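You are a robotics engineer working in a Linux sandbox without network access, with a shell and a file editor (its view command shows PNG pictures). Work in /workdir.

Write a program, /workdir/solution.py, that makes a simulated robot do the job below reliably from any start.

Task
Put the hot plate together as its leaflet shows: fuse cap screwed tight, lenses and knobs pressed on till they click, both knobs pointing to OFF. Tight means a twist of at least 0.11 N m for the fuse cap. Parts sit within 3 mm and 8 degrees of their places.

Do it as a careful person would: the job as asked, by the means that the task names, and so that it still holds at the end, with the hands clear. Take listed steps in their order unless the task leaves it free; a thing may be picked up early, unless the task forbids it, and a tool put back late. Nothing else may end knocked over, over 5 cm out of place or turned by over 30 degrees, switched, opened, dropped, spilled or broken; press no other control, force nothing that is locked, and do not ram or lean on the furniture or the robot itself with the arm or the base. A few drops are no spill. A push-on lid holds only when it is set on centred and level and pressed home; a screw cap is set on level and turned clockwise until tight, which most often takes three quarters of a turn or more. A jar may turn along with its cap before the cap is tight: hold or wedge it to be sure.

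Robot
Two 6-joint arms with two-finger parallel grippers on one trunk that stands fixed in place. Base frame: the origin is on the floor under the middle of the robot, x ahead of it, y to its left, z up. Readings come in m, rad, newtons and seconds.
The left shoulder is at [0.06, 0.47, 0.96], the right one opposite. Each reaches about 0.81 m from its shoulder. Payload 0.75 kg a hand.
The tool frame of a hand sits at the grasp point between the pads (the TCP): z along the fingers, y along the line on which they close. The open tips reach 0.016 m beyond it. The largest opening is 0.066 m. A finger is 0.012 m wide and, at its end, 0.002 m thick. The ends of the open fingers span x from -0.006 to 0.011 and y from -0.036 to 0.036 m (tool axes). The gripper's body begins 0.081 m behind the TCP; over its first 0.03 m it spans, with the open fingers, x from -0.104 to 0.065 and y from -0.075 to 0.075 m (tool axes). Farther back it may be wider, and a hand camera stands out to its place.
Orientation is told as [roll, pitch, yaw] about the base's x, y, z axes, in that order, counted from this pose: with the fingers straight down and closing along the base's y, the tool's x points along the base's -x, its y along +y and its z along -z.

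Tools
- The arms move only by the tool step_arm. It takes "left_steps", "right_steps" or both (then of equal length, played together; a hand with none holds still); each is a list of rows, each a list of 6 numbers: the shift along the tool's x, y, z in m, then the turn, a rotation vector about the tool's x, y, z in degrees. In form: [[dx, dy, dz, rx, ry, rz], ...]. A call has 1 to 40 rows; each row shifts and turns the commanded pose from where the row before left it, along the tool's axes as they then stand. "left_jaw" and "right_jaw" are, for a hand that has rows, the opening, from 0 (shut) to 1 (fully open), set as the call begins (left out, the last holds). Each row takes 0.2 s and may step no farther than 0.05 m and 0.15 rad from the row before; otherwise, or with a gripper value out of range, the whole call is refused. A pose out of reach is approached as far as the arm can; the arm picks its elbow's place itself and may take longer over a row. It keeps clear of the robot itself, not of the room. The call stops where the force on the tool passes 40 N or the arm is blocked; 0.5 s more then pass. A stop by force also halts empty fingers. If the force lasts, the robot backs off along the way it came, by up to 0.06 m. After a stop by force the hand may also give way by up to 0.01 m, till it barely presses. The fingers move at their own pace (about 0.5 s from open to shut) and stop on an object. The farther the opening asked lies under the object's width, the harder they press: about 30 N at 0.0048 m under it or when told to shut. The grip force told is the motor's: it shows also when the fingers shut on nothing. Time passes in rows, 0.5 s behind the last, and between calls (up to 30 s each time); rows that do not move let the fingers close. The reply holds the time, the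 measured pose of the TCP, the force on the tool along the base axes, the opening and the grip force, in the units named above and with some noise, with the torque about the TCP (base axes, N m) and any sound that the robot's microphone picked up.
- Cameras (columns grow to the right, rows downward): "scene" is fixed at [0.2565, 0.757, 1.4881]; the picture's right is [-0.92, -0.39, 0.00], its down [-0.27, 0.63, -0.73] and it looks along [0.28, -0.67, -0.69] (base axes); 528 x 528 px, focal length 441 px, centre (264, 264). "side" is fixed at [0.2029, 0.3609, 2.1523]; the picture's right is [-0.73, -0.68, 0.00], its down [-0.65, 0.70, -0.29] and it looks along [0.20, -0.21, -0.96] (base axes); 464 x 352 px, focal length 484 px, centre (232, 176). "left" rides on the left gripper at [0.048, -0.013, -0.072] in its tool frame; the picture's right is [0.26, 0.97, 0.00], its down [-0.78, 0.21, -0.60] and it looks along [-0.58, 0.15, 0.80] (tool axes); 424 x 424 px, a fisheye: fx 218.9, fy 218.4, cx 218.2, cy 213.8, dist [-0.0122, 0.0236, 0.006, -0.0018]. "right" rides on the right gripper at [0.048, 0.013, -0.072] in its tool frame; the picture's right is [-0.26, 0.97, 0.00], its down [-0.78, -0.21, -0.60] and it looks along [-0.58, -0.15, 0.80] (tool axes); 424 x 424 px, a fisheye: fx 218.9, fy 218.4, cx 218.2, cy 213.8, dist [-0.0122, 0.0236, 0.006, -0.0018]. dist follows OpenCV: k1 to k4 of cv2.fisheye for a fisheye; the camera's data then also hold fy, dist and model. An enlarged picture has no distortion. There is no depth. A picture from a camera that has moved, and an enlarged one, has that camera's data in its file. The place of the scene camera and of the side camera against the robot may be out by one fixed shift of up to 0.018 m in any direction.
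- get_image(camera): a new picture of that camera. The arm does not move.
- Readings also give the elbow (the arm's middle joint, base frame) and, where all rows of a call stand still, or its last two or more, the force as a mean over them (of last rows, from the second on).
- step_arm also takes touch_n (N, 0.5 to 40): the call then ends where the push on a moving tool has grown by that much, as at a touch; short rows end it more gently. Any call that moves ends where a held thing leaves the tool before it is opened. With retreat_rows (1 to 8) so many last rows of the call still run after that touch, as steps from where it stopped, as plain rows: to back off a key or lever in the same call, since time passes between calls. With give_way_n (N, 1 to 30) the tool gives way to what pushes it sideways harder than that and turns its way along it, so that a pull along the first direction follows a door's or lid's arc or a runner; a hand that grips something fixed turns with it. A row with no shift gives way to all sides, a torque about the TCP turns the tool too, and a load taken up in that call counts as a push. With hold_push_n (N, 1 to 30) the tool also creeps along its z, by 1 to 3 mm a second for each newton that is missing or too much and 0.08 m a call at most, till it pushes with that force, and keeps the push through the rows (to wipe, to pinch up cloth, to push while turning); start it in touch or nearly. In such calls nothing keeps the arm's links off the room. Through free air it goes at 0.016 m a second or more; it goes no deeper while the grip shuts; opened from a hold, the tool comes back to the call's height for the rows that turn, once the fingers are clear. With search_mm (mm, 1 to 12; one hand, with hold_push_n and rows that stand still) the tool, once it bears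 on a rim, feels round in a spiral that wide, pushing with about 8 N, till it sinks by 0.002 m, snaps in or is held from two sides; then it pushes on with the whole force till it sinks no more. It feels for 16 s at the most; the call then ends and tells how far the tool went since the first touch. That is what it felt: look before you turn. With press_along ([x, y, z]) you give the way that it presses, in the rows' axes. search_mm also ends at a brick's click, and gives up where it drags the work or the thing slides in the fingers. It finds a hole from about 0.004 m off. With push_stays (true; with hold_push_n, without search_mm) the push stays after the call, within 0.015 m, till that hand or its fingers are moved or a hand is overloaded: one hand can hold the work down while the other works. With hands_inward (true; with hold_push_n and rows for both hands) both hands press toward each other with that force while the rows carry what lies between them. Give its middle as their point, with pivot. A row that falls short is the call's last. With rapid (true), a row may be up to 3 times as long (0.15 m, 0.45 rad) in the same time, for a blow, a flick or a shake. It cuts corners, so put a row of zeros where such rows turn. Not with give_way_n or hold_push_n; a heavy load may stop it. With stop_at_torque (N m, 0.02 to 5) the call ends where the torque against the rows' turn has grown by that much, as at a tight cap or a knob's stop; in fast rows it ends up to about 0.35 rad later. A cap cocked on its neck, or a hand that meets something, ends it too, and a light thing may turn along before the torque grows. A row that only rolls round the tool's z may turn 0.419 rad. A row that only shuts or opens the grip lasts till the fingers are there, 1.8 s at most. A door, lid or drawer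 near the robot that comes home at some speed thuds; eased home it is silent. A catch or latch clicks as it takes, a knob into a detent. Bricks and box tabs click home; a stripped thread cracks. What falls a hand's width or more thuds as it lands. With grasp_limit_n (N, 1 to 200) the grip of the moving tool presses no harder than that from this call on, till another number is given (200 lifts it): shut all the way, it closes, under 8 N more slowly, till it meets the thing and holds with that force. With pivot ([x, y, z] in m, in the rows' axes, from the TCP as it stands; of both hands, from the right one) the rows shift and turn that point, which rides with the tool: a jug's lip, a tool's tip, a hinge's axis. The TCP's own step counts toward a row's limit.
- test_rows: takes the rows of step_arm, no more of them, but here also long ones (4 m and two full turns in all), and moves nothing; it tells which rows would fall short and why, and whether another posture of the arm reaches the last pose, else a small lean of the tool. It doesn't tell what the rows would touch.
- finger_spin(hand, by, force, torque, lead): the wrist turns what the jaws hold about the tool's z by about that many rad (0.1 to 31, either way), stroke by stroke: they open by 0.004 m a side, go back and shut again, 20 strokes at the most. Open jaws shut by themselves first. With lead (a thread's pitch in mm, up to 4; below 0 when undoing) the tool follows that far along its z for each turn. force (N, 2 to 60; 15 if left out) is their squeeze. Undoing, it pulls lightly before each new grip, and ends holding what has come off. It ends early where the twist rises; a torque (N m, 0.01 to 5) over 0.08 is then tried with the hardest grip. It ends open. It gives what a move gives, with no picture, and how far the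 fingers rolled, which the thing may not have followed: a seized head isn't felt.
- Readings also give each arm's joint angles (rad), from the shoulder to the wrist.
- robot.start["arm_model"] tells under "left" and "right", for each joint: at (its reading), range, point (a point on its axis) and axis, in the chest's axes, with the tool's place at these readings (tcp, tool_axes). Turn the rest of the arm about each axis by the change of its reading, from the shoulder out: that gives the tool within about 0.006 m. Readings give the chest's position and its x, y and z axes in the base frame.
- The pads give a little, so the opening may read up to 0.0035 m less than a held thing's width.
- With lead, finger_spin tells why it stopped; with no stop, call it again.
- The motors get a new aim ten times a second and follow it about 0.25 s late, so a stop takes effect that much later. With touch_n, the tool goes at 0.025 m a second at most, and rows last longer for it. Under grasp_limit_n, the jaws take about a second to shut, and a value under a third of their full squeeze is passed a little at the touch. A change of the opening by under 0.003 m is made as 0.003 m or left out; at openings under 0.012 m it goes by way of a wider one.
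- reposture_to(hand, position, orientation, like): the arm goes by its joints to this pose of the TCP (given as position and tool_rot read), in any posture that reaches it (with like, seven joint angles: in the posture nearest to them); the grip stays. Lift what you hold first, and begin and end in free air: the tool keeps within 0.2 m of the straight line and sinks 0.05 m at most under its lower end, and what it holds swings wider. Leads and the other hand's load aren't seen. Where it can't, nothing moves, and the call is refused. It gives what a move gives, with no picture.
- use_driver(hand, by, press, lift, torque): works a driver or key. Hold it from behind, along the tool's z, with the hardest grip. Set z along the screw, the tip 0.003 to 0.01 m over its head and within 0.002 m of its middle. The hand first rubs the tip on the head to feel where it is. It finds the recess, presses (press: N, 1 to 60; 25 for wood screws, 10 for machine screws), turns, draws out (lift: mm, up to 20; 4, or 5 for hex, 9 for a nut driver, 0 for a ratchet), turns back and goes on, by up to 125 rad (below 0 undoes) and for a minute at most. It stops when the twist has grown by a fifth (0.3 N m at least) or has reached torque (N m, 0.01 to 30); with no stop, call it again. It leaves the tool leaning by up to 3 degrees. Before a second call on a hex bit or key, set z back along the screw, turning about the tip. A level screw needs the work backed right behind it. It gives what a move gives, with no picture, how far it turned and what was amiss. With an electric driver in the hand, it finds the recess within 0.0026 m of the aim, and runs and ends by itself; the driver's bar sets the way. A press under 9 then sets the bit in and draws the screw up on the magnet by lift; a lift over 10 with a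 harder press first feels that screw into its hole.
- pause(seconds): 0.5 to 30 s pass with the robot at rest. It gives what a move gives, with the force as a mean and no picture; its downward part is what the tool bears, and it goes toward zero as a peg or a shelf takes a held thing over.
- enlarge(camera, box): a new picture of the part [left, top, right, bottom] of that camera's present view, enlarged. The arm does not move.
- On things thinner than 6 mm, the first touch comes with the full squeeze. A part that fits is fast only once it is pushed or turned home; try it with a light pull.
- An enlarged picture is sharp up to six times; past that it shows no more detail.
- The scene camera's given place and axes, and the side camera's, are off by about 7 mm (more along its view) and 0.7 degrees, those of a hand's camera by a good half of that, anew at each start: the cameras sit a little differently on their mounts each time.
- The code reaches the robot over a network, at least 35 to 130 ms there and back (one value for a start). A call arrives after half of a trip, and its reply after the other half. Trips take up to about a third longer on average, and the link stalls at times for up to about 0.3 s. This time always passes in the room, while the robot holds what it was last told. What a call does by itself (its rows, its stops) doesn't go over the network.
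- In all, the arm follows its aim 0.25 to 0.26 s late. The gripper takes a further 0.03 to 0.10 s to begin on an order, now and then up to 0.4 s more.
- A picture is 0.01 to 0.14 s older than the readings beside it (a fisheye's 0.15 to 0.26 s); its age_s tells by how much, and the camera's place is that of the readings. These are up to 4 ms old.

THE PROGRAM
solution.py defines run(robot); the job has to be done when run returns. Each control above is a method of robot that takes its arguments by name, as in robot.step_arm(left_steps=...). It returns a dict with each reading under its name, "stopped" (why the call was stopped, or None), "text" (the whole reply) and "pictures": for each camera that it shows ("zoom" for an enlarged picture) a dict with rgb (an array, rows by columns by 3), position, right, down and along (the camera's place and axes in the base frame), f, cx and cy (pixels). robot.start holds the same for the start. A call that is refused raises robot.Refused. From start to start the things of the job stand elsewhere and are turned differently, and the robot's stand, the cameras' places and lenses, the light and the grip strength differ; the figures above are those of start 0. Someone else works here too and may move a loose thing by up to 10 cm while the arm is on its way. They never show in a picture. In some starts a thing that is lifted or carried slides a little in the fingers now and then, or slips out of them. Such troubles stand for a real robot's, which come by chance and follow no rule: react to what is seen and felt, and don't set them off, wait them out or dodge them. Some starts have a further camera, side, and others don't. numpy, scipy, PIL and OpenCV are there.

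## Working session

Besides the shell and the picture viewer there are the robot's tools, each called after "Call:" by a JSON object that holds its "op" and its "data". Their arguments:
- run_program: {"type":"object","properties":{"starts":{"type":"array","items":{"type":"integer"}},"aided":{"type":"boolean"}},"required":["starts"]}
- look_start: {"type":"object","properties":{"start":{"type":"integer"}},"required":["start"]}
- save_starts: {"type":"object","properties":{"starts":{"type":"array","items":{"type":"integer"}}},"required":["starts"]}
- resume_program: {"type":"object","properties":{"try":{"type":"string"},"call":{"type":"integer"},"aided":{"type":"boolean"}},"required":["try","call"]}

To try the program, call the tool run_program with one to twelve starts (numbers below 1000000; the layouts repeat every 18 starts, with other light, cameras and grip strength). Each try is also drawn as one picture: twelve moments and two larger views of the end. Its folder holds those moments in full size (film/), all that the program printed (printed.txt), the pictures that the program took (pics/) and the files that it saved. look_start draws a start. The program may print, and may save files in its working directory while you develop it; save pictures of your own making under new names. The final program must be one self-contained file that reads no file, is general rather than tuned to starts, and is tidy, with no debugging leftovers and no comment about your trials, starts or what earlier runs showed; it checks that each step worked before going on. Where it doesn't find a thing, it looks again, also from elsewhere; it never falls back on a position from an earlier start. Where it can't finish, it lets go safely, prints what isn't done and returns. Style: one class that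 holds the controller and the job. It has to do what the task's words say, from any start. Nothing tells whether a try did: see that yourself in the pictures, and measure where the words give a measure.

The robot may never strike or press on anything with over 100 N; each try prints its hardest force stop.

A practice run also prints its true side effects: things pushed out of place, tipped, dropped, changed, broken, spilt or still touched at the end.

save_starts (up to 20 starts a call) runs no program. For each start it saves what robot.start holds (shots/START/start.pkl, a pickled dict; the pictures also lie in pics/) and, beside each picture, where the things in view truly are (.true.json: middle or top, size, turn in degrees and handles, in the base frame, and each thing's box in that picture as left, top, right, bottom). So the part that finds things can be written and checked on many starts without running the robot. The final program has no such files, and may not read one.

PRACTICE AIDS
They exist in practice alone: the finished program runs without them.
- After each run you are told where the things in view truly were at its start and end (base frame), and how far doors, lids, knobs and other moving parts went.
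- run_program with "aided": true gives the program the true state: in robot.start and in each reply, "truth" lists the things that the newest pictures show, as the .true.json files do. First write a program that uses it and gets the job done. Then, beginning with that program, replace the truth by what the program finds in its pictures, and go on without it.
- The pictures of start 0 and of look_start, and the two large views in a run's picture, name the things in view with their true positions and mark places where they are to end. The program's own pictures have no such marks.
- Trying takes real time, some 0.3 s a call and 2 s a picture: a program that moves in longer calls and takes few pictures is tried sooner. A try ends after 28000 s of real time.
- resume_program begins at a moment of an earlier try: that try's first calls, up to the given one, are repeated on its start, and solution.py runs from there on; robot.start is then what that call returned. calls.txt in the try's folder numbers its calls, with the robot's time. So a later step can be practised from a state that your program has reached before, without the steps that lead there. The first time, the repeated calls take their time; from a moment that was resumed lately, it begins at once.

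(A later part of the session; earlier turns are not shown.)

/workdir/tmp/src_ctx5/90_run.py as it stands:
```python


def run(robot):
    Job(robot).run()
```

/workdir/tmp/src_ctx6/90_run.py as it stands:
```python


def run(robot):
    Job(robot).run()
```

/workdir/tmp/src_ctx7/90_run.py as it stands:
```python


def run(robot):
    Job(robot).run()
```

View /workdir/tmp/a.png

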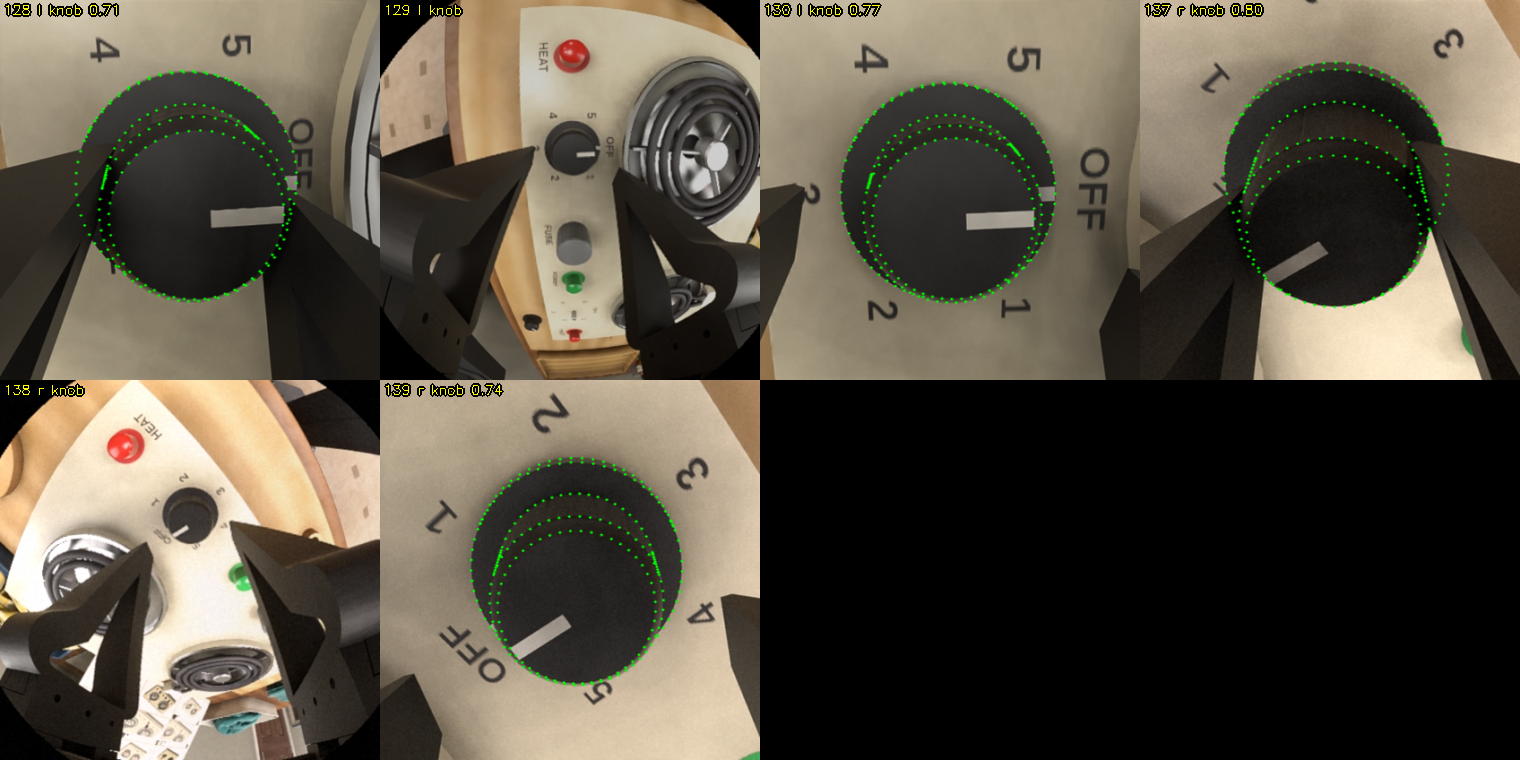

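```bash
cd /workdir; ls; wc -l src/*; cat build.sh
```

```text
__pycache__
b.py
ba0.py
ba1.py
build.sh
dev.py
dev_names.py
e0.py
e1.py
e10.py
e11.py
e12.py
e13.py
e14.py
e2.py
e3.py
e4.py
e5.py
e6.py
e7.py
e8.py
e9.py
edit.py
err0.py
exp_base.py
exp_common.py
exp_lib.py
fing.py
fit0.py
full.py
k.py
k2.py
kin0.py
lib.py
logs.py
meas.py
meas2.py
meas3.py
meas4.py
mont.py
o.sh
p1.py
p2.py
p3.py
pics
plateshow.py
plot.py
runs
shots
show.py
solution.py
src
start0
t1.py
t10.py
t11.py
t12.py
t13.py
t14.py
t15.py
t16.py
t17.py
t18.py
t19.py
t2.py
t20.py
t21.py
t22.py
t23.py
t24.py
t25.py
t26.py
t27.py
t28.py
t29.py
t3.py
t30.py
t31.py
t32.py
t33.py
t34.py
t35.py
t36.py
t4.py
t5.py
t6.py
t7.py
t8.py
t9.py
tmp
vis0.py
   59 src/00_head.py
   96 src/10_geom.py
  205 src/15_shapes.py
  285 src/20_vision.py
  356 src/30_robot.py
  170 src/35_find.py
  139 src/40_plan.py
  347 src/50_handle.py
   90 src/60_job.py
    4 src/90_run.py
 1751 total
#!/bin/bash
cd /workdir; cat src/[0-8]*.py > lib.py
if [ -z "$1" ]; then cat lib.py src/90_run.py > solution.py; else cat lib.py dev.py $1 > solution.py; fi
python3 -m py_compile solution.py
```

```bash
cd /workdir; cat src/00_head.py src/10_geom.py src/15_shapes.py src/20_vision.py
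```

```text
"""Assembles the hot plate: bowls, heating elements, fuse, fuse cap, lamp lenses, knobs.

The hand cameras measure the hot plate in every picture; a Kalman filter turns that into
the arms' true poses. Parts are found by colour and followed by fitting their outlines.
Lengths are in metres, angles in radians, and a pose is a 4 x 4 matrix in the base frame.
"""
from types import SimpleNamespace as Record

import cv2
import numpy as np
from scipy.linalg import block_diag
from scipy.spatial.transform import Rotation

MM, DEG = 1e-3, np.pi / 180
X, Y, Z = np.eye(3)

# The arms.
HANDS = {'left': 1, 'right': -1}
JOINTS = [0, 1, 3, 4, 5, 6]
PLAY = np.array([3., 22., 7., 3., 4., 4.]) * 1e-3       # dead band of each joint
FINE = np.array([.6, 1.2, 1.5, 3, 1.5, 5]) * 1e-3       # a joint is not corrected by less
STIFFNESS = np.array([50., 265., 300., 12., 45., 10.])  # N m per rad
LEAST_BEND = .25                                        # a straighter elbow cannot be steered
FULL_OPENING = 66 * MM
TIP = np.array([4.5, 0, 16]) * MM                       # between the fingers' ends, in the tool's frame
# Sections of a finger along the tool's z: z, least x, greatest x, thickness.
FINGER = np.array([[16, -.5, 9.5, 2], [-15, -11, 16, 16], [-40, -17, 20, 32], [-70, -17, 22, 36]]) * MM
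# Straight edges of a fingertip: start, end, outward direction.
FINGER_EDGES = np.array([[(9.4, 0, 16), (-.4, 0, 16), (0, -1, 1)], [(-.4, 0, 16), (-7.45, 2, -4), (-1, -1, 0)],
                         [(9.45, 2.1, 16), (13.5, 11.05, -4), (1, 1, 1)]]) * MM
TRUNK = np.array([.171, .84])                           # x of the front and z of the top of the robot's own body
# Corners of the hand and wrist that the robot keeps 20 mm off its body.
HAND_CORNERS = np.array([(x, side * y, z) for x, y, z in ((4, 35, 10), (2, 52, -60), (33, 24, -95), (-85, 11, -121),
                                                          (-20, 15, -175), (12, 15, -175)) for side in (-1, 1)]) * MM

# The hot plate and its parts board, from the middle of the plate's top; x runs to the back.
PLATE_HALF = np.array([135., 200.]) * MM
BOARD, TABLE = -60 * MM, -72 * MM
BOARD_MIDDLE, BOARD_HALF = np.array([-36., 0]) * MM, np.array([180., 420.]) * MM
TABLE_FRONT = -245 * MM
WELLS = {'large': (12 * MM, 96 * MM, 65 * MM), 'small': (12 * MM, -104 * MM, 53 * MM)}
STANDS = {'large': (30 * MM, 315 * MM), 'small': (30 * MM, -315 * MM)}
FUSE_RING = (-184 * MM, 20 * MM)
ROW = -100 * MM
LAMPS = (('red lens', 160 * MM), ('green lens', -36 * MM), ('red lens', -168 * MM))
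SHAFTS = (96 * MM, -104 * MM)
FUSE_HOLDER = 22 * MM
TIGHT = .12                                     # N m over what the cap takes while it runs free
LEAST_TURN, MOST_TURN = 600 * DEG, 1600 * DEG   # of the fingers on the cap
# The leaflet's steps: the part, its seat, and how far over that it begins to go in.
STEPS = ([(size + ' bowl', (x, y, -22 * MM), 22 * MM) for size, (x, y, _) in WELLS.items()]
         + [(size + ' element', (x, y, -16 * MM), 16 * MM) for size, (x, y, _) in WELLS.items()]
         + [('fuse', (ROW, FUSE_HOLDER, -28 * MM), 36 * MM), ('fuse cap', (ROW, FUSE_HOLDER, 4 * MM), 16 * MM)]
         + [(name, (ROW, y, 0), 10 * MM) for name, y in LAMPS] + [('knob', (ROW, y, 0), 12 * MM) for y in SHAFTS])
# Where the left hand looks from (the right one opposite): x, y, z, heading and tilt in degrees.
VANTAGES = ((-.11, .14, .22, -25, 15), (-.2, .1, .13, 5, 15), (-.2, .3, .16, 0, 15), (-.06, .3, .16, -20, 25),
            (.04, .31, .16, -20, 30), (-.1, .16, .12, -80, 20), (-.06, .05, .15, -35, 25), (-.14, .42, .15, 10, 15),
            (-.15, .2, .1, -30, 10), (-.16, 0, .1, -50, 15))
MAP_CORNER, MAP_CELL, MAP_SIZE = np.array([-.45, -.7]), 2 * MM, (450, 700)

def unit(v):
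    return v / (np.linalg.norm(v, axis=-1, keepdims=True) + 1e-12)


def pose(position=(0, 0, 0), turn=(0, 0, 0)):
    """A pose from a position and a rotation vector or matrix."""
    T = np.eye(4)
    turn = np.array(turn, float)
    T[:3, :3] = turn if turn.ndim == 2 else cv2.Rodrigues(turn)[0]
    T[:3, 3] = position
    return T


def inverse(T):
    return pose(-T[:3, :3].T @ T[:3, 3], T[:3, :3].T)


def carry(T, points):
    return np.asarray(points) @ T[:3, :3].T + T[:3, 3]


def carry_edges(T, edges):
    return carry(T, edges[0]), edges[1] @ T[:3, :3].T, edges[2] @ T[:3, :3].T


def nudge(T, step):
    """T shifted by step[:3] and turned about its own origin by step[3:], in outer axes."""
    return pose(T[:3, 3] + step[:3], cv2.Rodrigues(np.array(step[3:], float))[0] @ T[:3, :3])


def gap(T, start):
    """The step that nudges start onto T."""
    return np.r_[T[:3, 3] - start[:3, 3], Rotation.from_matrix(T[:3, :3] @ start[:3, :3].T).as_rotvec()]


def sensitivity(function, values):
    """The Jacobian of a pose that is a function of values."""
    here = function(values)
    return np.array([gap(function(values + 1e-6 * e), here) for e in np.eye(len(values))]).T / 1e-6


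def raised(T, height):
    return pose(height * Z) @ T


def leaning(position, heading, tilt):
    """A tool pose whose fingers lean from straight down by tilt toward heading."""
    return pose(position, heading * Z) @ pose(turn=(np.pi - tilt) * Y)


def wrap(angle):
    return (angle + np.pi) % (2 * np.pi) - np.pi


def ring(radius, z=0., n=24, centre=(0, 0)):
    """Points of a level circle and their outward directions."""
    a = np.arange(n) * 2 * np.pi / n
    out = np.c_[np.cos(a), np.sin(a), 0 * a]
    return radius * out + [*centre, z], out


def rectangle(centre, half, spacing, z=0.):
    """Points of a level rectangle and their outward directions."""
    points, out = [], []
    for across, along, a, b in ((X, Y, *half), (Y, X, *half[::-1])):
        for side in (-1, 1):
            for t in np.linspace(2 * MM - b, b - 2 * MM, int(2 * b / spacing)):
                points.append(np.array([*centre, z]) + side * a * across + t * along)
                out.append(side * across)
    return np.array(points), np.array(out)


def arm_forward(arm, q):
    s = arm.sense
    upper, fore = q[1] + arm.crank, q[1] + q[2]
    T = pose(arm.shoulder, s * q[0] * Z)
    T = T @ pose(arm.links[0] * (np.sin(upper) * X + np.cos(upper) * Z), fore * Y)
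    T = T @ pose(arm.links[1] * Z, s * q[3] * Z) @ pose(turn=q[4] * Y)
    return T @ pose(arm.links[2] * Z, s * q[5] * Z)


def arm_inverse(arm, T):
    """Joint angles for one tool pose or many; one out of reach is approached as far as can be."""
    a, b, c = arm.links
    w = T[..., :3, 3] - c * T[..., :3, 2] - arm.shoulder
    swing, level = np.arctan2(w[..., 1], w[..., 0]), np.hypot(w[..., 0], w[..., 1])
    bend = np.arccos(np.clip((level ** 2 + w[..., 2] ** 2 - a * a - b * b) / (2 * a * b), -1, np.cos(LEAST_BEND)))
    upper = np.arctan2(level, w[..., 2]) - np.arctan2(b * np.sin(bend), a + b * np.cos(bend))
    fore = Rotation.from_euler('ZY', np.stack([swing, upper + bend], -1)).as_matrix()
    R = np.swapaxes(fore, -1, -2) @ T[..., :3, :3]
    s = arm.sense
    return np.stack([s * swing, upper - arm.crank, bend + arm.crank,
                     s * np.arctan2(R[..., 1, 2], R[..., 0, 2]), np.arccos(np.clip(R[..., 2, 2], -1, 1)),
                     s * np.arctan2(R[..., 2, 1], -R[..., 2, 0])], -1)



def make_shape(kind, profile, rims, grips, tilts, **more):
    """A part's model, in mm about its own z: its half section and the circles that show as edges.

    Each of grips is (offset along the closing line, height, depth between the fingers,
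    share of a leaning fingertip's dip by which it is raised, cost).
    """
    profile = np.array(profile, float)
    solid = np.zeros((int(profile[:, 0].max() * 10) + 12, int(profile[:, 1].max() * 10) + 12), np.uint8)
    cv2.fillPoly(solid, [np.round(profile[:, ::-1] * 10).astype(np.int32) + [4, 0]], 1)
    headings = np.arange(0, 360, 10) * DEG
    grasps = [[[leaning((height + share * 5 * abs(np.sin(tilt * DEG))) * MM * Z, heading, tilt * DEG)
                @ pose(np.array([0, offset, depth]) * MM - TIP) for heading in headings]
               for tilt in tilts] for offset, height, depth, share, _ in grips]
    radius, height = profile.max(0) * MM
    hull = np.vstack([ring(r, z, 16)[0] for r, z in cv2.convexHull(profile.astype(np.float32))[:, 0] * MM])
    return Record(**{**dict(kind=kind, profile=profile * MM, rims=np.array(rims) * MM, radius=radius, height=height,
                            solid=cv2.erode(solid, np.ones((5, 5), np.uint8)), grasps=np.array(grasps), hull=hull,
                            blocks=[hull], middle=height / 2 * Z, keyed=False, size=None, colour='grey', look=kind,
                            large=radius > 30 * MM, unease=np.array(grips)[:, 4, None, None]), **more})


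def bowl_shape(size):
    r = WELLS[size][2] / MM + 12
    wall = np.stack([ring(radius * MM, 32 * MM)[0] for radius in (r - 4, r)], 1)
    blocks = [ring(r * MM, 24 * MM)[0], *np.concatenate([wall, np.roll(wall, 1, 0)], 1)]
    return make_shape('bowl', [(12, 0), (r - 25, 0), (r - 13.5, 22), (r, 22), (r, 31), (r - 1, 32), (r - 3, 32),
                               (r - 4, 24), (r - 15.4, 24), (r - 25.9, 2), (12, 2)],
                      [(r, 31), (r - 15.4, 24), (r - 25.9, 2), (12, 2)],
                      [(r - 1.8, 28, 3, 1, 0), (1.8 - r, 28, 3, 1, 0)], range(-30, 46, 5),
                      width=4 * MM, size=size, blocks=blocks, look='disc')


def element_shape(size):
    r = WELLS[size][2] / MM + 12
    hull = np.vstack([ring(r - 8, 18, 16)[0], ring(r - 8, 34, 16)[0],
                      [(r + x, y, z) for x in (7.5, 27.5) for y in (-17, 17) for z in (19, 34)],
                      [(r + 18, y, 2) for y in (-11, 11)]]) * MM
    turns, pitch = {'large': (3, 10 * MM), 'small': (2, 9 * MM)}[size]
    return make_shape('element', [(0, 18), (r, 18), (r, 34), (0, 34)], [], [(0, 30, 3, 1, 0)], range(-30, 46, 5),
                      width=25 * MM, size=size, keyed=True, hull=hull, blocks=[hull], turns=turns, pitch=pitch,
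                      look='disc', middle=np.array([15, 0, 28]) * MM, pins=np.array([r + 18, 0, 2]) * MM)


def make_shapes():
    any_tilt = range(-180, 180, 5)
    lens = make_shape('lens', [(0, 11), (4.5, 11), (4.5, .8), (5.35, 0), (8, 0), (8, 13.5), (6, 14.65), (3, 15.65), (0, 16)],
                      [(8, 13.5), (8, 0), (5.35, 0), (4.5, .8)], [(0, 8.5, 3, 0, 0), (0, 11, 2, 0, .4)],
                      any_tilt, width=16 * MM)
    fuse = make_shape('fuse', [(0, 0), (4.1, 0), (5, 1), (5, 8), (4.7, 8), (4.7, 40), (5, 40), (5, 47), (4.1, 48), (0, 48)],
                      [(5, 1), (5, 47)], [(0, 42, 1.5, 0, 0)], any_tilt, width=9.5 * MM)
    cap = make_shape('cap', [(0, 20), (9.5, 20), (9.5, 0), (13.45, 0), (13.45, 24), (12.5, 25), (0, 25)],
                     [(13.45, 0), (13.45, 24), (10, 0)], [(0, 15, 6, 0, 0)], any_tilt, width=26.5 * MM, look='knob')
    knob = make_shape('knob', [(0, 0), (19, 0), (19, 4), (14.1, 4), (14.1, 19.5), (12.6, 22), (0, 22)],
                      [(19, 0), (19, 4), (14.1, 4.1), (14.1, 19.5), (12.6, 22)], [(0, 13, 4, 0, 0)], any_tilt,
                      width=27.5 * MM, keyed=True)
    return {**{size + ' bowl': bowl_shape(size) for size in WELLS},
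            **{size + ' element': element_shape(size) for size in WELLS},
            **{colour + ' lens': Record(**{**vars(lens), 'colour': colour, 'look': colour}) for colour in ('red', 'green')},
            'fuse': fuse, 'fuse cap': cap, 'knob': knob}


def turned_edges(shape, eye):
    """The edges of a round part that are seen from eye."""
    pieces = []
    for r, z in shape.rims:
        points, out = ring(r, z, int(np.clip(r / MM * 4, 20, 64)))
        pieces.append((points, np.cross(out, Z), out))
    for (r0, z0), (r1, z1) in zip(shape.profile, shape.profile[1:]):
        cosine = (r0 + (r1 - r0) * (eye[2] - z0) / max(z1 - z0, 1e-9)) / np.hypot(eye[0], eye[1])
        if z1 - z0 > 3 * MM and abs(cosine) < 1 and shape.kind != 'bowl':
            t = np.linspace(.1, .9, int((z1 - z0) / (1.5 * MM)))[:, None]
            for angle in np.arctan2(eye[1], eye[0]) + np.array([-1, 1]) * np.arccos(cosine):
                out = np.array([np.cos(angle), np.sin(angle), 0])
                low, high = r0 * out + z0 * Z, r1 * out + z1 * Z
                pieces.append((low + t * (high - low), unit(high - low) + 0 * t, out + 0 * t))
    points, along, out = (np.vstack(column) for column in zip(*pieces))
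    steps = np.geomspace(.4 * MM, 2 * shape.radius + shape.height, 48)
    probes = (points[:, None] + unit(eye - points)[:, None] * steps[:, None]) / (.1 * MM)
    r = np.clip(np.hypot(probes[..., 0], probes[..., 1]).astype(int), 0, shape.solid.shape[0] - 1)
    z = np.clip(np.round(probes[..., 2]).astype(int) + 4, 0, shape.solid.shape[1] - 1)
    seen = ~shape.solid[r, z].any(1)
    return points[seen], along[seen], out[seen]


def element_edges(shape, eye):
    """The edges of a heating element's coil, hub, plug and spokes that are seen from eye."""
    angle = np.linspace(.1, shape.turns * 2 * np.pi - .5, 30 * shape.turns)
    out = np.c_[np.cos(angle), np.sin(angle), 0 * angle]
    coil, along = out * (34.1 * MM + shape.pitch * angle[:, None] / (2 * np.pi)) + 30.7 * MM * Z, np.cross(Z, out)
    side = unit(np.cross(along, eye - coil))
    side *= np.sign(np.sum(side * out, 1))[:, None]
    apart = np.sum(side * out, 1) * shape.pitch > 7.4 * MM
    pieces = []
    for sign, free in ((1, angle > angle[-1] - 2 * np.pi), (-1, angle < 2 * np.pi)):
        pieces.append([column[apart | free] for column in (coil + sign * 3.45 * MM * side, along, side)])
    for points, out in (ring(11.5 * MM, 34 * MM),
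                        rectangle((shape.radius + 17.6 * MM, 0), (10 * MM, 16.9 * MM), 3 * MM, 33.8 * MM)):
        pieces.append((points, np.cross(out, Z), out))
    for spoke in -ring(1, 0, 3)[1]:
        across = np.cross(Z, spoke) * np.sign(np.cross(Z, spoke) @ eye)
        r = np.r_[np.array([17, 20, 23, 26]) * MM, shape.radius - np.array([7.5, 9]) * MM][:, None]
        for offset in (26 * MM * Z - MM * across, 18 * MM * Z + MM * across):
            pieces.append((r * spoke + offset, spoke + 0 * r, across + 0 * r))
    return [np.vstack(column) for column in zip(*pieces)]


def element_marks(shape, eye):
    """The straight edges of a heating element's spokes, leads and plug that are seen from eye."""
    r, eye, lines = shape.radius / MM, eye / MM, []
    for spoke in -ring(1, 0, 3)[1]:
        across = np.cross(Z, spoke) * np.sign(np.cross(Z, spoke) @ eye)
        lines += [(15 * spoke + offset, spoke, r - 22) for offset in (26 * Z - across, 26 * Z + across, 18 * Z + across)]
    for side in (-1, 1):
        lead = np.array([r - 2, 9.5 * side, 30.7])
        lines += [(lead + k * unit(np.cross(X, eye - lead)), X, 8) for k in (-3.45, 3.45)]
        lines += [(np.array([r + 12, 16.9 * side, 33.8]), X, 10), (np.array([r + 7.6, 16.9 * side, 24]), Z, 9)]
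    points, along = np.swapaxes([(start + t * way, way) for start, way, length in lines
                                 for t in np.arange(0, length, 1.5)], 0, 1)
< truncated lines 276-352 >
...t[2]) < .5 else shape.height / 2
    sight = (middle - eye) / (middle - eye)[2]
    if shape.kind == 'element':
        slides = [sight * (BOARD - T[2, 3])]
    else:
        slides = [sight * (level + foot - middle[2]) for level in (0, BOARD, TABLE)
                  if level == floor_under(middle + sight * (level + foot - middle[2]))]
    slide = min(slides, key=np.linalg.norm, default=Z)
    return pose(slide) @ T if flat @ axis > np.cos(24 * DEG) and abs(slide[2]) < 15 * MM else None

def make_view(picture):
    """A picture with its lens data and the camera's pose as read."""
    axes = Rotation.from_matrix(np.array([picture['right'], picture['down'], picture['along']]).T)
    return Record(rgb=cv2.GaussianBlur(picture['rgb'].astype(np.float32), (0, 0), .6),
                  T=pose(picture['position'], axes.as_matrix()), dist=picture.get('dist'),
                  f=np.array([picture['f'], picture.get('fy', picture['f'])]),
                  c=np.array([picture['cx'], picture['cy']]) - .5, hidden=None, tints={})


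def to_pixels(view, q):
    """Pixels of points that are given in the camera's own frame."""
    if view.dist is None:
        return q[..., :2] / np.maximum(q[..., 2:], 1e-4) * view.f + view.c
    r = np.hypot(q[..., 0], q[..., 1]) + 1e-12
    t = np.minimum(np.arctan2(r, q[..., 2]), 1.5)
    return q[..., :2] * (t * np.polyval([*view.dist[::-1], 1], t * t) / r)[..., None] * view.f + view.c


def project(view, points):
    return to_pixels(view, carry(inverse(view.T), points))


def rays(view, pixels):
    m = (np.asarray(pixels, float) - view.c) / view.f
    d = np.linalg.norm(m, axis=-1, keepdims=True) + 1e-12
    t = np.arctan(d)
    if view.dist is not None:
        t = d
        for _ in range(8):
            t = d / np.polyval([*view.dist[::-1], 1], t * t)
    return np.concatenate([m / d * np.sin(t), np.cos(t)], -1) @ view.T[:3, :3].T


def on_level(view, pixels, z):
    r = rays(view, pixels)
    return view.T[:3, 3] + r * (z - view.T[2, 3]) / np.minimum(r[..., 2:], -1e-3)


def sample(image, pixels, border=np.nan):
    p = np.clip(pixels, -1e4, 1e4).astype(np.float32)
    if p.ndim == 2:
        return sample(image, p[:, None], border)[:, 0]
    return cv2.remap(image, p[..., 0], p[..., 1], cv2.INTER_LINEAR, borderValue=(border,) * 3)


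def paleness(rgb):
    return .5 * np.minimum(rgb[..., 0], rgb[..., 1]) + .5 * rgb[..., 2]


def normals(view, points, along, toward):
    """Pixels of edge points and the edges' normals in the picture, on the side of toward."""
    at = project(view, points)
    t = unit(project(view, points + 1e-4 * along) - at)
    n = np.c_[-t[:, 1], t[:, 0]]
    side = np.sum(n * (project(view, points + 1e-4 * toward) - at), 1)
    return at, n * np.where(side < 0, -1, 1)[:, None]


def seek_edges(view, image, at, n, reach, least, signed=True):
    """Offsets along n from each pixel to a clear edge within reach, or nan.

    With signed, the image has to rise along n; else any change of colour counts.
    """
    reach = np.broadcast_to(reach, len(at))[:, None]
    s = np.arange(-np.ceil(reach.max()) - 1.5, np.ceil(reach.max()) + 1.6, .5)
    where = at[:, None] + s[:, None] * n[:, None]
    profile = sample(image, where)
    if view.hidden is not None:
        profile[sample(view.hidden, where, 1.) > 0] = np.nan
    rise = profile[:, 2:] - profile[:, :-2]
    if not signed:
        rise = np.linalg.norm(rise, axis=-1)
    before, here, after, s = rise[:, :-2], rise[:, 1:-1], rise[:, 2:], s[2:-2]
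    peak = (here >= before) & (here >= after) & (here > least) & (abs(s) <= reach)
    merit = np.where(peak, np.minimum(here, 4 * least + .1 * here) * np.exp(-.7 * (s / reach) ** 2), 0)
    pick = np.arange(len(at)), merit.argmax(1)
    a, b, c = before[pick], here[pick], after[pick]
    return np.where(merit[pick] > 0, s[pick[1]] + .25 * (a - c) / (a - 2 * b + c - 1e-6), np.nan)


def slopes(view, points, n, origin):
    """How far each edge moves along n in the picture for a nudge of its body about origin."""
    at = project(view, points)
    g = np.stack([np.sum((project(view, points + 1e-5 * e) - at) * n, 1) for e in (X, Y, Z)], 1) / 1e-5
    return np.c_[g, np.cross(points - origin, g)]


def edge_strength(view, image, blur, where, n, signed):
    """How clearly, from -1 to 1, an edge runs across n at each of a grid of pixels; nan where hidden."""
    image = cv2.GaussianBlur(image, (0, 0), blur).reshape(*image.shape[:2], -1)
    down, right = np.gradient(image * 5 * blur * np.where(view.hidden > 0, np.nan, 1)[..., None], axis=(0, 1))
    right, down = (sample(g.astype(np.float32), where).reshape(*where.shape[:2], -1) for g in (right, down))
    nx, ny = n[..., :1], n[..., 1:]
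    across, along = nx * right + ny * down, np.linalg.norm(nx * down - ny * right, axis=-1)
    rise = (across[..., 0] if signed else np.linalg.norm(across, axis=-1)) - along
    return rise / (abs(rise) + 25)


def best_shift(view, image, at, n, reach, signed):
    """The shift in the picture, within reach, that lays an outline best on edges."""
    blur = max(1., reach / 20)
    steps = np.arange(-int(reach / blur), int(reach / blur) + 1) * blur
    shifts = np.stack(np.meshgrid(steps, steps), -1).reshape(-1, 2)
    strength = edge_strength(view, image, blur, at[:, None] + shifts, n[:, None], signed)
    merit = np.nan_to_num(np.maximum(strength, 0), nan=.15).mean(0)
    return shifts[np.argmax(merit * (1 - .25 * np.sum(shifts ** 2, 1) / reach ** 2))]


def fit_outline(view, image, outline, start, prior, step=(0,) * 6, signed=True, coarse=False, least=4, finest=2.):
    """Fits a body's pose to the edges in a picture.

    outline(T) gives edge points, the edges' directions and their bright or outer sides.
    The pose is held to start by the covariance prior; the search begins a step away from it.
    A seventh unknown is the number of pixels by which glare shifts all edges.
    """
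    spread = block_diag(prior, .5 ** 2 if signed else .15 ** 2)
    step, stiffness = np.r_[step, 0.], np.linalg.inv(spread)
    for count in range(12):
        T = nudge(start, step[:6])
        points, along, toward = outline(T)
        at, n = normals(view, points, along, toward)
        at, slope = at + (step[6] - .18 * signed) * n, np.c_[slopes(view, points, n, T[:3, 3]), np.ones(len(at))]
        seen = sample(view.hidden, at, 1.) == 0
        doubt = 2.5 * np.sqrt(np.einsum('ij,jk,ik->i', slope, spread, slope))
        reach = np.clip(doubt, finest, 14 * view.f[0] / 220)
        found = np.full(len(at), np.nan)
        if coarse and count == 0:
            found = n @ best_shift(view, image, at, n, np.clip(np.percentile(doubt, 75), 4, 150), signed)
        elif seen.any():
            found[seen] = seek_edges(view, image, at[seen], n[seen], reach[seen], least, signed)
        use = np.isfinite(found)
        J, miss, scale = slope[use], found[use], np.maximum(reach[use] / 5, .175 * finest)
        change = np.zeros(7)
        for _ in range(5):
            weight = 1 / (scale ** 2 + (miss - J @ change) ** 2) / 6
            information = J.T @ (J * weight[:, None])
            change = np.linalg.solve(information + stiffness, J.T @ (weight * miss) - stiffness @ step)
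        step = step + change
        spread = (.1 if coarse and count == 0 else .4) * spread + np.linalg.inv(information + stiffness)
        if count and reach.max(initial=0, where=seen) <= finest and abs(J @ change).max(initial=0) < .15:
            break
    agree = int(np.sum(abs(miss - J @ change) < .35 * finest))
    information = information[:6, :6] - np.outer(*[information[6, :6]] * 2) / (information + stiffness)[6, 6]
    return Record(T=nudge(start, step[:6]), agree=agree, seen=int(seen.sum()), share=agree / max(seen.sum(), 30),
                  information=information, step=step[:6],
                  measured=step[:6] + np.linalg.lstsq(information, (stiffness @ step)[:6], rcond=1e-10)[0])


def finger_edges(hand, opening):
    """Edge points of the fingertips as the hand's camera sees them, in the tool's frame."""
    edges = []
    for side in (-1, 1):
        far = (side > 0) == (hand == 'left')
        for start, end, out in FINGER_EDGES[:2 + far]:
            for t in np.linspace(.1, .9, 14):
                point = start + t * (end - start) + opening / 2 * Y
                edges.append(np.array([point, unit(end - start), unit(out)]) * [1, side, 1])
    return np.swapaxes(edges, 0, 1)


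def plate_edges(covered=()):
    """Edge points of the hot plate's top, with directions toward the cream paint."""
    points, out = rectangle((0, 0), PLATE_HALF, 6 * MM)
    pieces = [(points, -out)] + [ring(12 * MM, 0, 28, (ROW, y)) for _, y in LAMPS]
    for size, (x, y, r) in WELLS.items():
        if size + ' bowl' not in covered:
            pieces.append(ring(r, 0, 56, (x, y)))
        if size + ' element' not in covered:
            pieces.append(rectangle((x + r + 30.3 * MM, y), (11 * MM, 20 * MM), 5 * MM))
    points, toward = (np.vstack(column) for column in zip(*pieces))
    return points, np.cross(toward, Z), toward


def plate_marks():
    """The hulls of what is dark or coloured on the bare hot plate."""
    marks = [ring(r + 2 * MM, centre=(x, y))[0] for x, y, r in WELLS.values()]
    marks += [rectangle((x + r + 30 * MM, y), (14 * MM, 23 * MM), 5 * MM)[0] for x, y, r in WELLS.values()]
    return marks + [np.vstack([ring(14 * MM, z, centre=(ROW, y))[0] for z in (0, 8 * MM)])
                    for y in (FUSE_HOLDER, *(y for _, y in LAMPS))]


def plate_guesses(view, places):
    """The poses of the hot plate that suit a picture best, at the given heights."""
    cell, half = 5 * MM, 52
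    x, y = np.meshgrid(np.arange(.1, 1.1, cell), np.arange(-.65, .65, cell), indexing='ij')
    points, _, toward = plate_edges()
    guesses = []
    for z in places:
        pixels = project(view, np.stack([x, y, 0 * x + z], -1))
        flat = sample(np.where(view.hidden > 0, np.nan, paleness(view.rgb)).astype(np.float32), pixels)
        grad = cv2.GaussianBlur(np.nan_to_num(np.stack(np.gradient(flat), -1)), (0, 0), 1.3)
        grad /= np.linalg.norm(grad, axis=-1, keepdims=True) + 4
        for yaw in np.arange(-30, 31, 5) * DEG:
            R = pose(turn=yaw * Z)
            stamp = np.zeros((2 * half + 1, 2 * half + 1, 2), np.float32)
            i, j = np.round(carry(R, points)[:, :2] / cell).astype(int).T + half
            stamp[i, j] = carry(R, toward)[:, :2]
            _, score, _, (j, i) = cv2.minMaxLoc(cv2.matchTemplate(grad, stamp, cv2.TM_CCORR))
            guesses.append((score, [x[i + half, 0], y[0, j + half], z, yaw]))
    return [np.array(g) for _, g in sorted(guesses, key=lambda g: -g[0])[:8]]



def cover(mask, view, points):
    """Marks the pixels that the hull of the points hides."""
    pixels = np.clip(project(view, points), -3000, 3000)
    cv2.fillConvexPoly(mask, cv2.convexHull(np.round(pixels).astype(np.int32)), 1)
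    return mask


def spread_of(T, frame, shifts, turns):
    """The covariance of T from its spreads along and about the axes of frame, in mm and degrees."""
    R = np.kron(np.eye(2), frame[:3, :3])
    R[:3, 3:] = np.cross(frame[:3, :3].T, T[:3, 3] - frame[:3, 3]).T
    return R @ np.diag(np.r_[np.ones(3) * shifts * MM, np.ones(3) * turns * DEG] ** 2) @ R.T


def pointer_angle(view, T):
    """The angle about a knob's axis from its x to its white line, or None."""
    if unit(view.T[:3, 3] - T[:3, 3]) @ T[:3, 2] < .25:
        return None
    angle = np.arange(360) * DEG
    r = np.arange(5, 10.6, .5)[:, None, None] * MM
    pixels = project(view, carry(T, r * np.c_[np.cos(angle), np.sin(angle), 0 * angle] + 22 * MM * Z))
    light = sample(np.where(view.hidden > 0, np.nan, view.rgb.mean(2)).astype(np.float32), pixels)
    ridge = np.nan_to_num(light - np.maximum(np.roll(light, 18, 1), np.roll(light, -18, 1))).mean(0)
    near = ridge.argmax() + np.arange(-14, 15)
    weight = np.maximum(ridge[near % 360] - ridge.max() / 2, 0)
    return wrap(weight @ near / weight.sum() * DEG) if ridge.max() > 15 else None


def element_angle(view, shape, T):
    """The small angle about an element's axis by which its spokes, leads and plug are off T."""
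    marks, angles = element_marks(shape, carry(inverse(T), view.T[:3, 3])), np.arange(-14, 14.1, .25)
    turned = [carry_edges(T @ pose(turn=angle * DEG * Z), marks) for angle in angles]
    at, n = (column.reshape(len(angles), -1, 2) for column in normals(view, *map(np.vstack, zip(*turned))))
    merit = np.nansum(edge_strength(view, view.rgb, .5, at, n, False), 1)
    return angles[np.argmax(merit - .05 * angles ** 2)] * DEG


def warmth(rgb):
    return (rgb[..., 0] - rgb[..., 2]) / (rgb[..., 0] + 15)


def tint(rgb, colour, wood):
    """How surely, from 0 to 1, pixels are red, green or grey; wood is the parts board's warmth."""
    r, g, b = np.moveaxis(rgb, -1, 0)
    if colour == 'red':
        return np.clip(((r - g - 2 * np.maximum(g - b, 0)) / (r + 20) - .15) / .25, 0, 1)
    if colour == 'green':
        return np.clip(((g - np.maximum(r, b)) / (g + 20) - .05) / .12, 0, 1)
    wood = np.where(r > 247, np.clip((255 - b) / 300, .1, wood), wood)  # overexposed wood pales
    return np.clip(np.minimum((.8 - warmth(rgb) / wood) / .25, 3.5 - 10 * (g - r) / (g + 15)), 0, 1)


def spots(marked, backed, shape):
    """The cells of a tint map at which a part may be, the likeliest first.

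    Where backed is true, wood shows if no part is there.
    """
    def mean(values, inner, outer, otherwise):
        reach = int(outer / MAP_CELL) + 1
        r = np.hypot(*np.mgrid[-reach:reach + 1, -reach:reach + 1]) * MAP_CELL
        kernel = ((r >= inner) & (r <= outer)).astype(np.float32)
        return cv2.filter2D(np.nan_to_num(values, nan=otherwise).astype(np.float32), -1, kernel / kernel.sum())

    r = shape.radius - 10 * MM * (shape.kind == 'element')
    merit = (mean(marked, .5 * r * (shape.kind == 'element'), .9 * r, 0)
             - .8 * mean(np.where(backed, marked, np.nan), r + 5 * MM, 1.2 * r + 14 * MM, .3))
    peaks = merit >= cv2.dilate(merit, np.ones((2 * int(r / MAP_CELL) + 5,) * 2))
    peaks &= (merit > (.25 if shape.large else .38)) & (mean(backed * 1., 0, r, 0) > .15)
    return np.argwhere(peaks)[np.argsort(-merit[peaks])]


def colour_agreement(view, shape, T, wood):
    """How much more a part's outline holds of its colour than a band around it, up to 1."""
    marked = view.tints.get(shape.colour)
    if marked is None:
        marked = view.tints[shape.colour] = tint(view.rgb, shape.colour, wood)
    rim = np.vstack([ring(r, z)[0] for r, z in shape.profile])
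    inside, around = (cover(np.zeros(marked.shape, np.uint8), view, carry(T, shape.middle + k * (rim - shape.middle))) > 0
                      for k in (1, 1.3))
    inside, around = (marked[mask & (view.hidden == 0)] for mask in (inside, around & ~inside))
    return inside.sum() / max(inside.size, 1) - .5 * around.sum() / max(around.size, 1)
```

```bash
cd /workdir; sed -n 118,205p src/15_shapes.py; cat t36.py
```

```text
        lines += [(np.array([r + 12, 16.9 * side, 33.8]), X, 10), (np.array([r + 7.6, 16.9 * side, 24]), Z, 9)]
    points, along = np.swapaxes([(start + t * way, way) for start, way, length in lines
                                 for t in np.arange(0, length, 1.5)], 0, 1)
    sight = unit(eye - points)
    crossing = (points + sight * (30.7 - points[:, 2:]) / sight[:, 2:]) * [1, 1, 0]
    rounds = np.arctan2(crossing[:, 1], crossing[:, 0]) / (2 * np.pi) % 1 + np.arange(shape.turns)[:, None]
    apart = abs(np.linalg.norm(crossing, axis=1) - 34.1 - shape.pitch / MM * rounds).min(0)
    apart *= sight[:, 2] / np.hypot(sight[:, 2], np.sum(sight * unit(crossing), 1))
    seen = (apart > 4.2) & (np.linalg.norm(crossing, axis=1) > 15) | (points[:, 0] > r - 3)
    return points[seen] * MM, along[seen], np.cross(along, sight)[seen]


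def part_edges(shape, T, view):
    edges = element_edges if shape.kind == 'element' else turned_edges
    return carry_edges(T, edges(shape, carry(inverse(T), view.T[:3, 3])))


def tool_points(opening):
    """Points on the fingers and on the underside of the gripper's body, in the tool's frame."""
    fingers = []
    for z in np.r_[16:-45:-4, -55, -70] * MM:
        low, high, thick = (np.interp(-z, -FINGER[:, 0], column) for column in FINGER.T[1:])
        room = np.clip(-.15 * z, 0, 3 * MM)
        low, high, thick = low - room, high + room, thick + room
        fingers += [(x, side * (opening / 2 + y), z) for side in (-1, 1)
                    for x, y in ((low, 0), (high, 0), (low, thick), (high, thick), ((low + high) / 2, thick))]
    body = [(x, y, z) for x in np.linspace(-104, 65, 8) for y in np.linspace(-75, 75, 7) for z in (-81,)]
    body += [(x, y, -111) for x in (-104, 65) for y in np.linspace(-75, 75, 7)]
    body += [(x, y, -66) for x in (35, 62) for y in (-30, 0, 30)]
    return np.array(fingers), np.array(body) * MM


def cells(points):
    """Rows and columns of the height map under points of the plate's frame."""
    index = np.round((points[..., :2] - MAP_CORNER) / MAP_CELL).astype(int)
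    return np.clip(index[..., 0], 0, MAP_SIZE[0] - 1), np.clip(index[..., 1], 0, MAP_SIZE[1] - 1)


def paint(levels, points):
    """Raises the height map under the hull of the points to their top."""
    rows, columns = cells(points)
    mask = cv2.fillConvexPoly(np.zeros(MAP_SIZE, np.uint8), cv2.convexHull(np.c_[columns, rows].astype(np.int32)), 1)
    levels[mask > 0] = np.maximum(levels[mask > 0], points[:, 2].max())


def fixed_levels(bench):
    """The height map of the table, the parts board and the bare hot plate; bench is the furniture's pose."""
    levels = np.full(MAP_SIZE, -.15, np.float32)
    corners = np.array([(-1, -1), (-1, 1), (1, 1), (1, -1)])
    furniture = [np.c_[corners * [.34, .65] + [TABLE_FRONT + .34, 0], [TABLE] * 4],
                 np.c_[BOARD_MIDDLE + corners * BOARD_HALF, [BOARD] * 4], ring(11 * MM, BOARD + 14 * MM, centre=FUSE_RING)[0]]
    furniture += [ring(WELLS[size][2] - 7 * MM, BOARD + 21 * MM, centre=at)[0] for size, at in STANDS.items()]
    for outline in furniture:
        paint(levels, carry(bench, outline))
    paint(levels, np.c_[corners * PLATE_HALF, [0] * 4])
    pegs = [(4, 10, y) for _, y in LAMPS] + [(3, 12, y) for y in SHAFTS] + [(9, 8, FUSE_HOLDER)]
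    for radius, top, y in pegs:
        paint(levels, ring(radius * MM, top * MM, centre=(ROW, y))[0])
    return levels


def attitudes(shape):
    """The ways in which a part may stand or lie about, as turns; the likeliest come first."""
    def tipped(tilt, count):
        return [pose(turn=tilt * DEG * axis) for axis in ring(1, 0, count)[1]]

    if shape.kind == 'bowl':
        return [tipped(0, 1), tipped(15, 4)]
    if shape.kind == 'element':
        yaws = [pose(turn=yaw * Z) for yaw in np.arange(0, 360, 30) * DEG]
        return [yaws, [tip @ yaw for tip in tipped(20, 6) for yaw in yaws]]
    return [tipped(0, 1) + tipped(180, 1) + tipped(30, 4) + tipped(90, 8)]


def at_rest(shape, T, eye, floor_under):
    """The pose near T, slid along the line of sight, in which a part rests flat, or None."""
    axis, middle = T[:3, 2], carry(T, shape.middle)
    flat = max((Z, -Z, unit(axis * [1, 1, 0])), key=lambda way: way @ axis)
    T = pose(middle, unit(np.cross(axis, flat)) * np.arccos(min(flat @ axis, 1))) @ pose(turn=T[:3, :3]) @ pose(-shape.middle)
    foot = shape.radius if abs(flat[2]) < .5 else shape.height / 2
    sight = (middle - eye) / (middle - eye)[2]
    if shape.kind == 'element':
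        slides = [sight * (BOARD - T[2, 3])]
    else:
        slides = [sight * (level + foot - middle[2]) for level in (0, BOARD, TABLE)
                  if level == floor_under(middle + sight * (level + foot - middle[2]))]
    slide = min(slides, key=np.linalg.norm, default=Z)
    return pose(slide) @ T if flat @ axis > np.cos(24 * DEG) and abs(slide[2]) < 15 * MM else None
from logs import *
import glob,re,lib
def ang(view,T,h,r0=5,r1=10.6):
    angle = np.arange(360) * DEG; r = np.arange(r0, r1, .5)[:, None, None] * MM
    pixels = project(view, carry(T, r * np.c_[np.cos(angle), np.sin(angle), 0 * angle] + h * MM * Z))
    light = sample(np.where(view.hidden > 0, np.nan, view.rgb.mean(2)).astype(np.float32), pixels)
    ridge = np.nan_to_num(light - np.maximum(np.roll(light, 18, 1), np.roll(light, -18, 1))).mean(0)
    near = ridge.argmax() + np.arange(-14, 15); weight = np.maximum(ridge[near % 360] - ridge.max() / 2, 0)
    return wrap(weight @ near / weight.sum() * DEG)/DEG
rows=[]
for run in sorted(glob.glob('runs/02[578]_*')):
    try: d=load(run)
    except Exception: continue
    t=open(run+'/out.txt').read()
    if 'put together' not in t: continue
    true={np.sign(float(y)):float(w) for y,w in re.findall(r'TRUE knob \[ *\S+ +(\S+) .*yaw (\S+)',t)}
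    for b in t.split('===== knob')[1:]:
        k=int(re.findall(r'seat #(\d+)',b)[-1]); e=d['log'][k]; f=e['fits'][0]; v=view_of(e)
        T=inverse(f['plate'])@f['T']; side=np.sign(T[1,3]); yaw=np.arctan2(T[1,0],T[0,0])/DEG
        eye=carry(inverse(f['T']),v.T[:3,3])-22*MM*Z
        rows.append([side,true[side],yaw,eye[1]/eye[2],eye[0]/eye[2],*[yaw+ang(v,f['T'],h) for h in (22,22.2,22.4,22.6)],yaw+ang(v,f['T'],22,4,7),yaw+ang(v,f['T'],22,8,11),T[2,3]*1e3])
rows=np.array(rows); print(rows.round(1)); E=rows[:,5:11]-rows[:,1:2]; print('rms',np.sqrt((E**2).mean(0)),'signed',(E*rows[:,:1]).mean(0))
```

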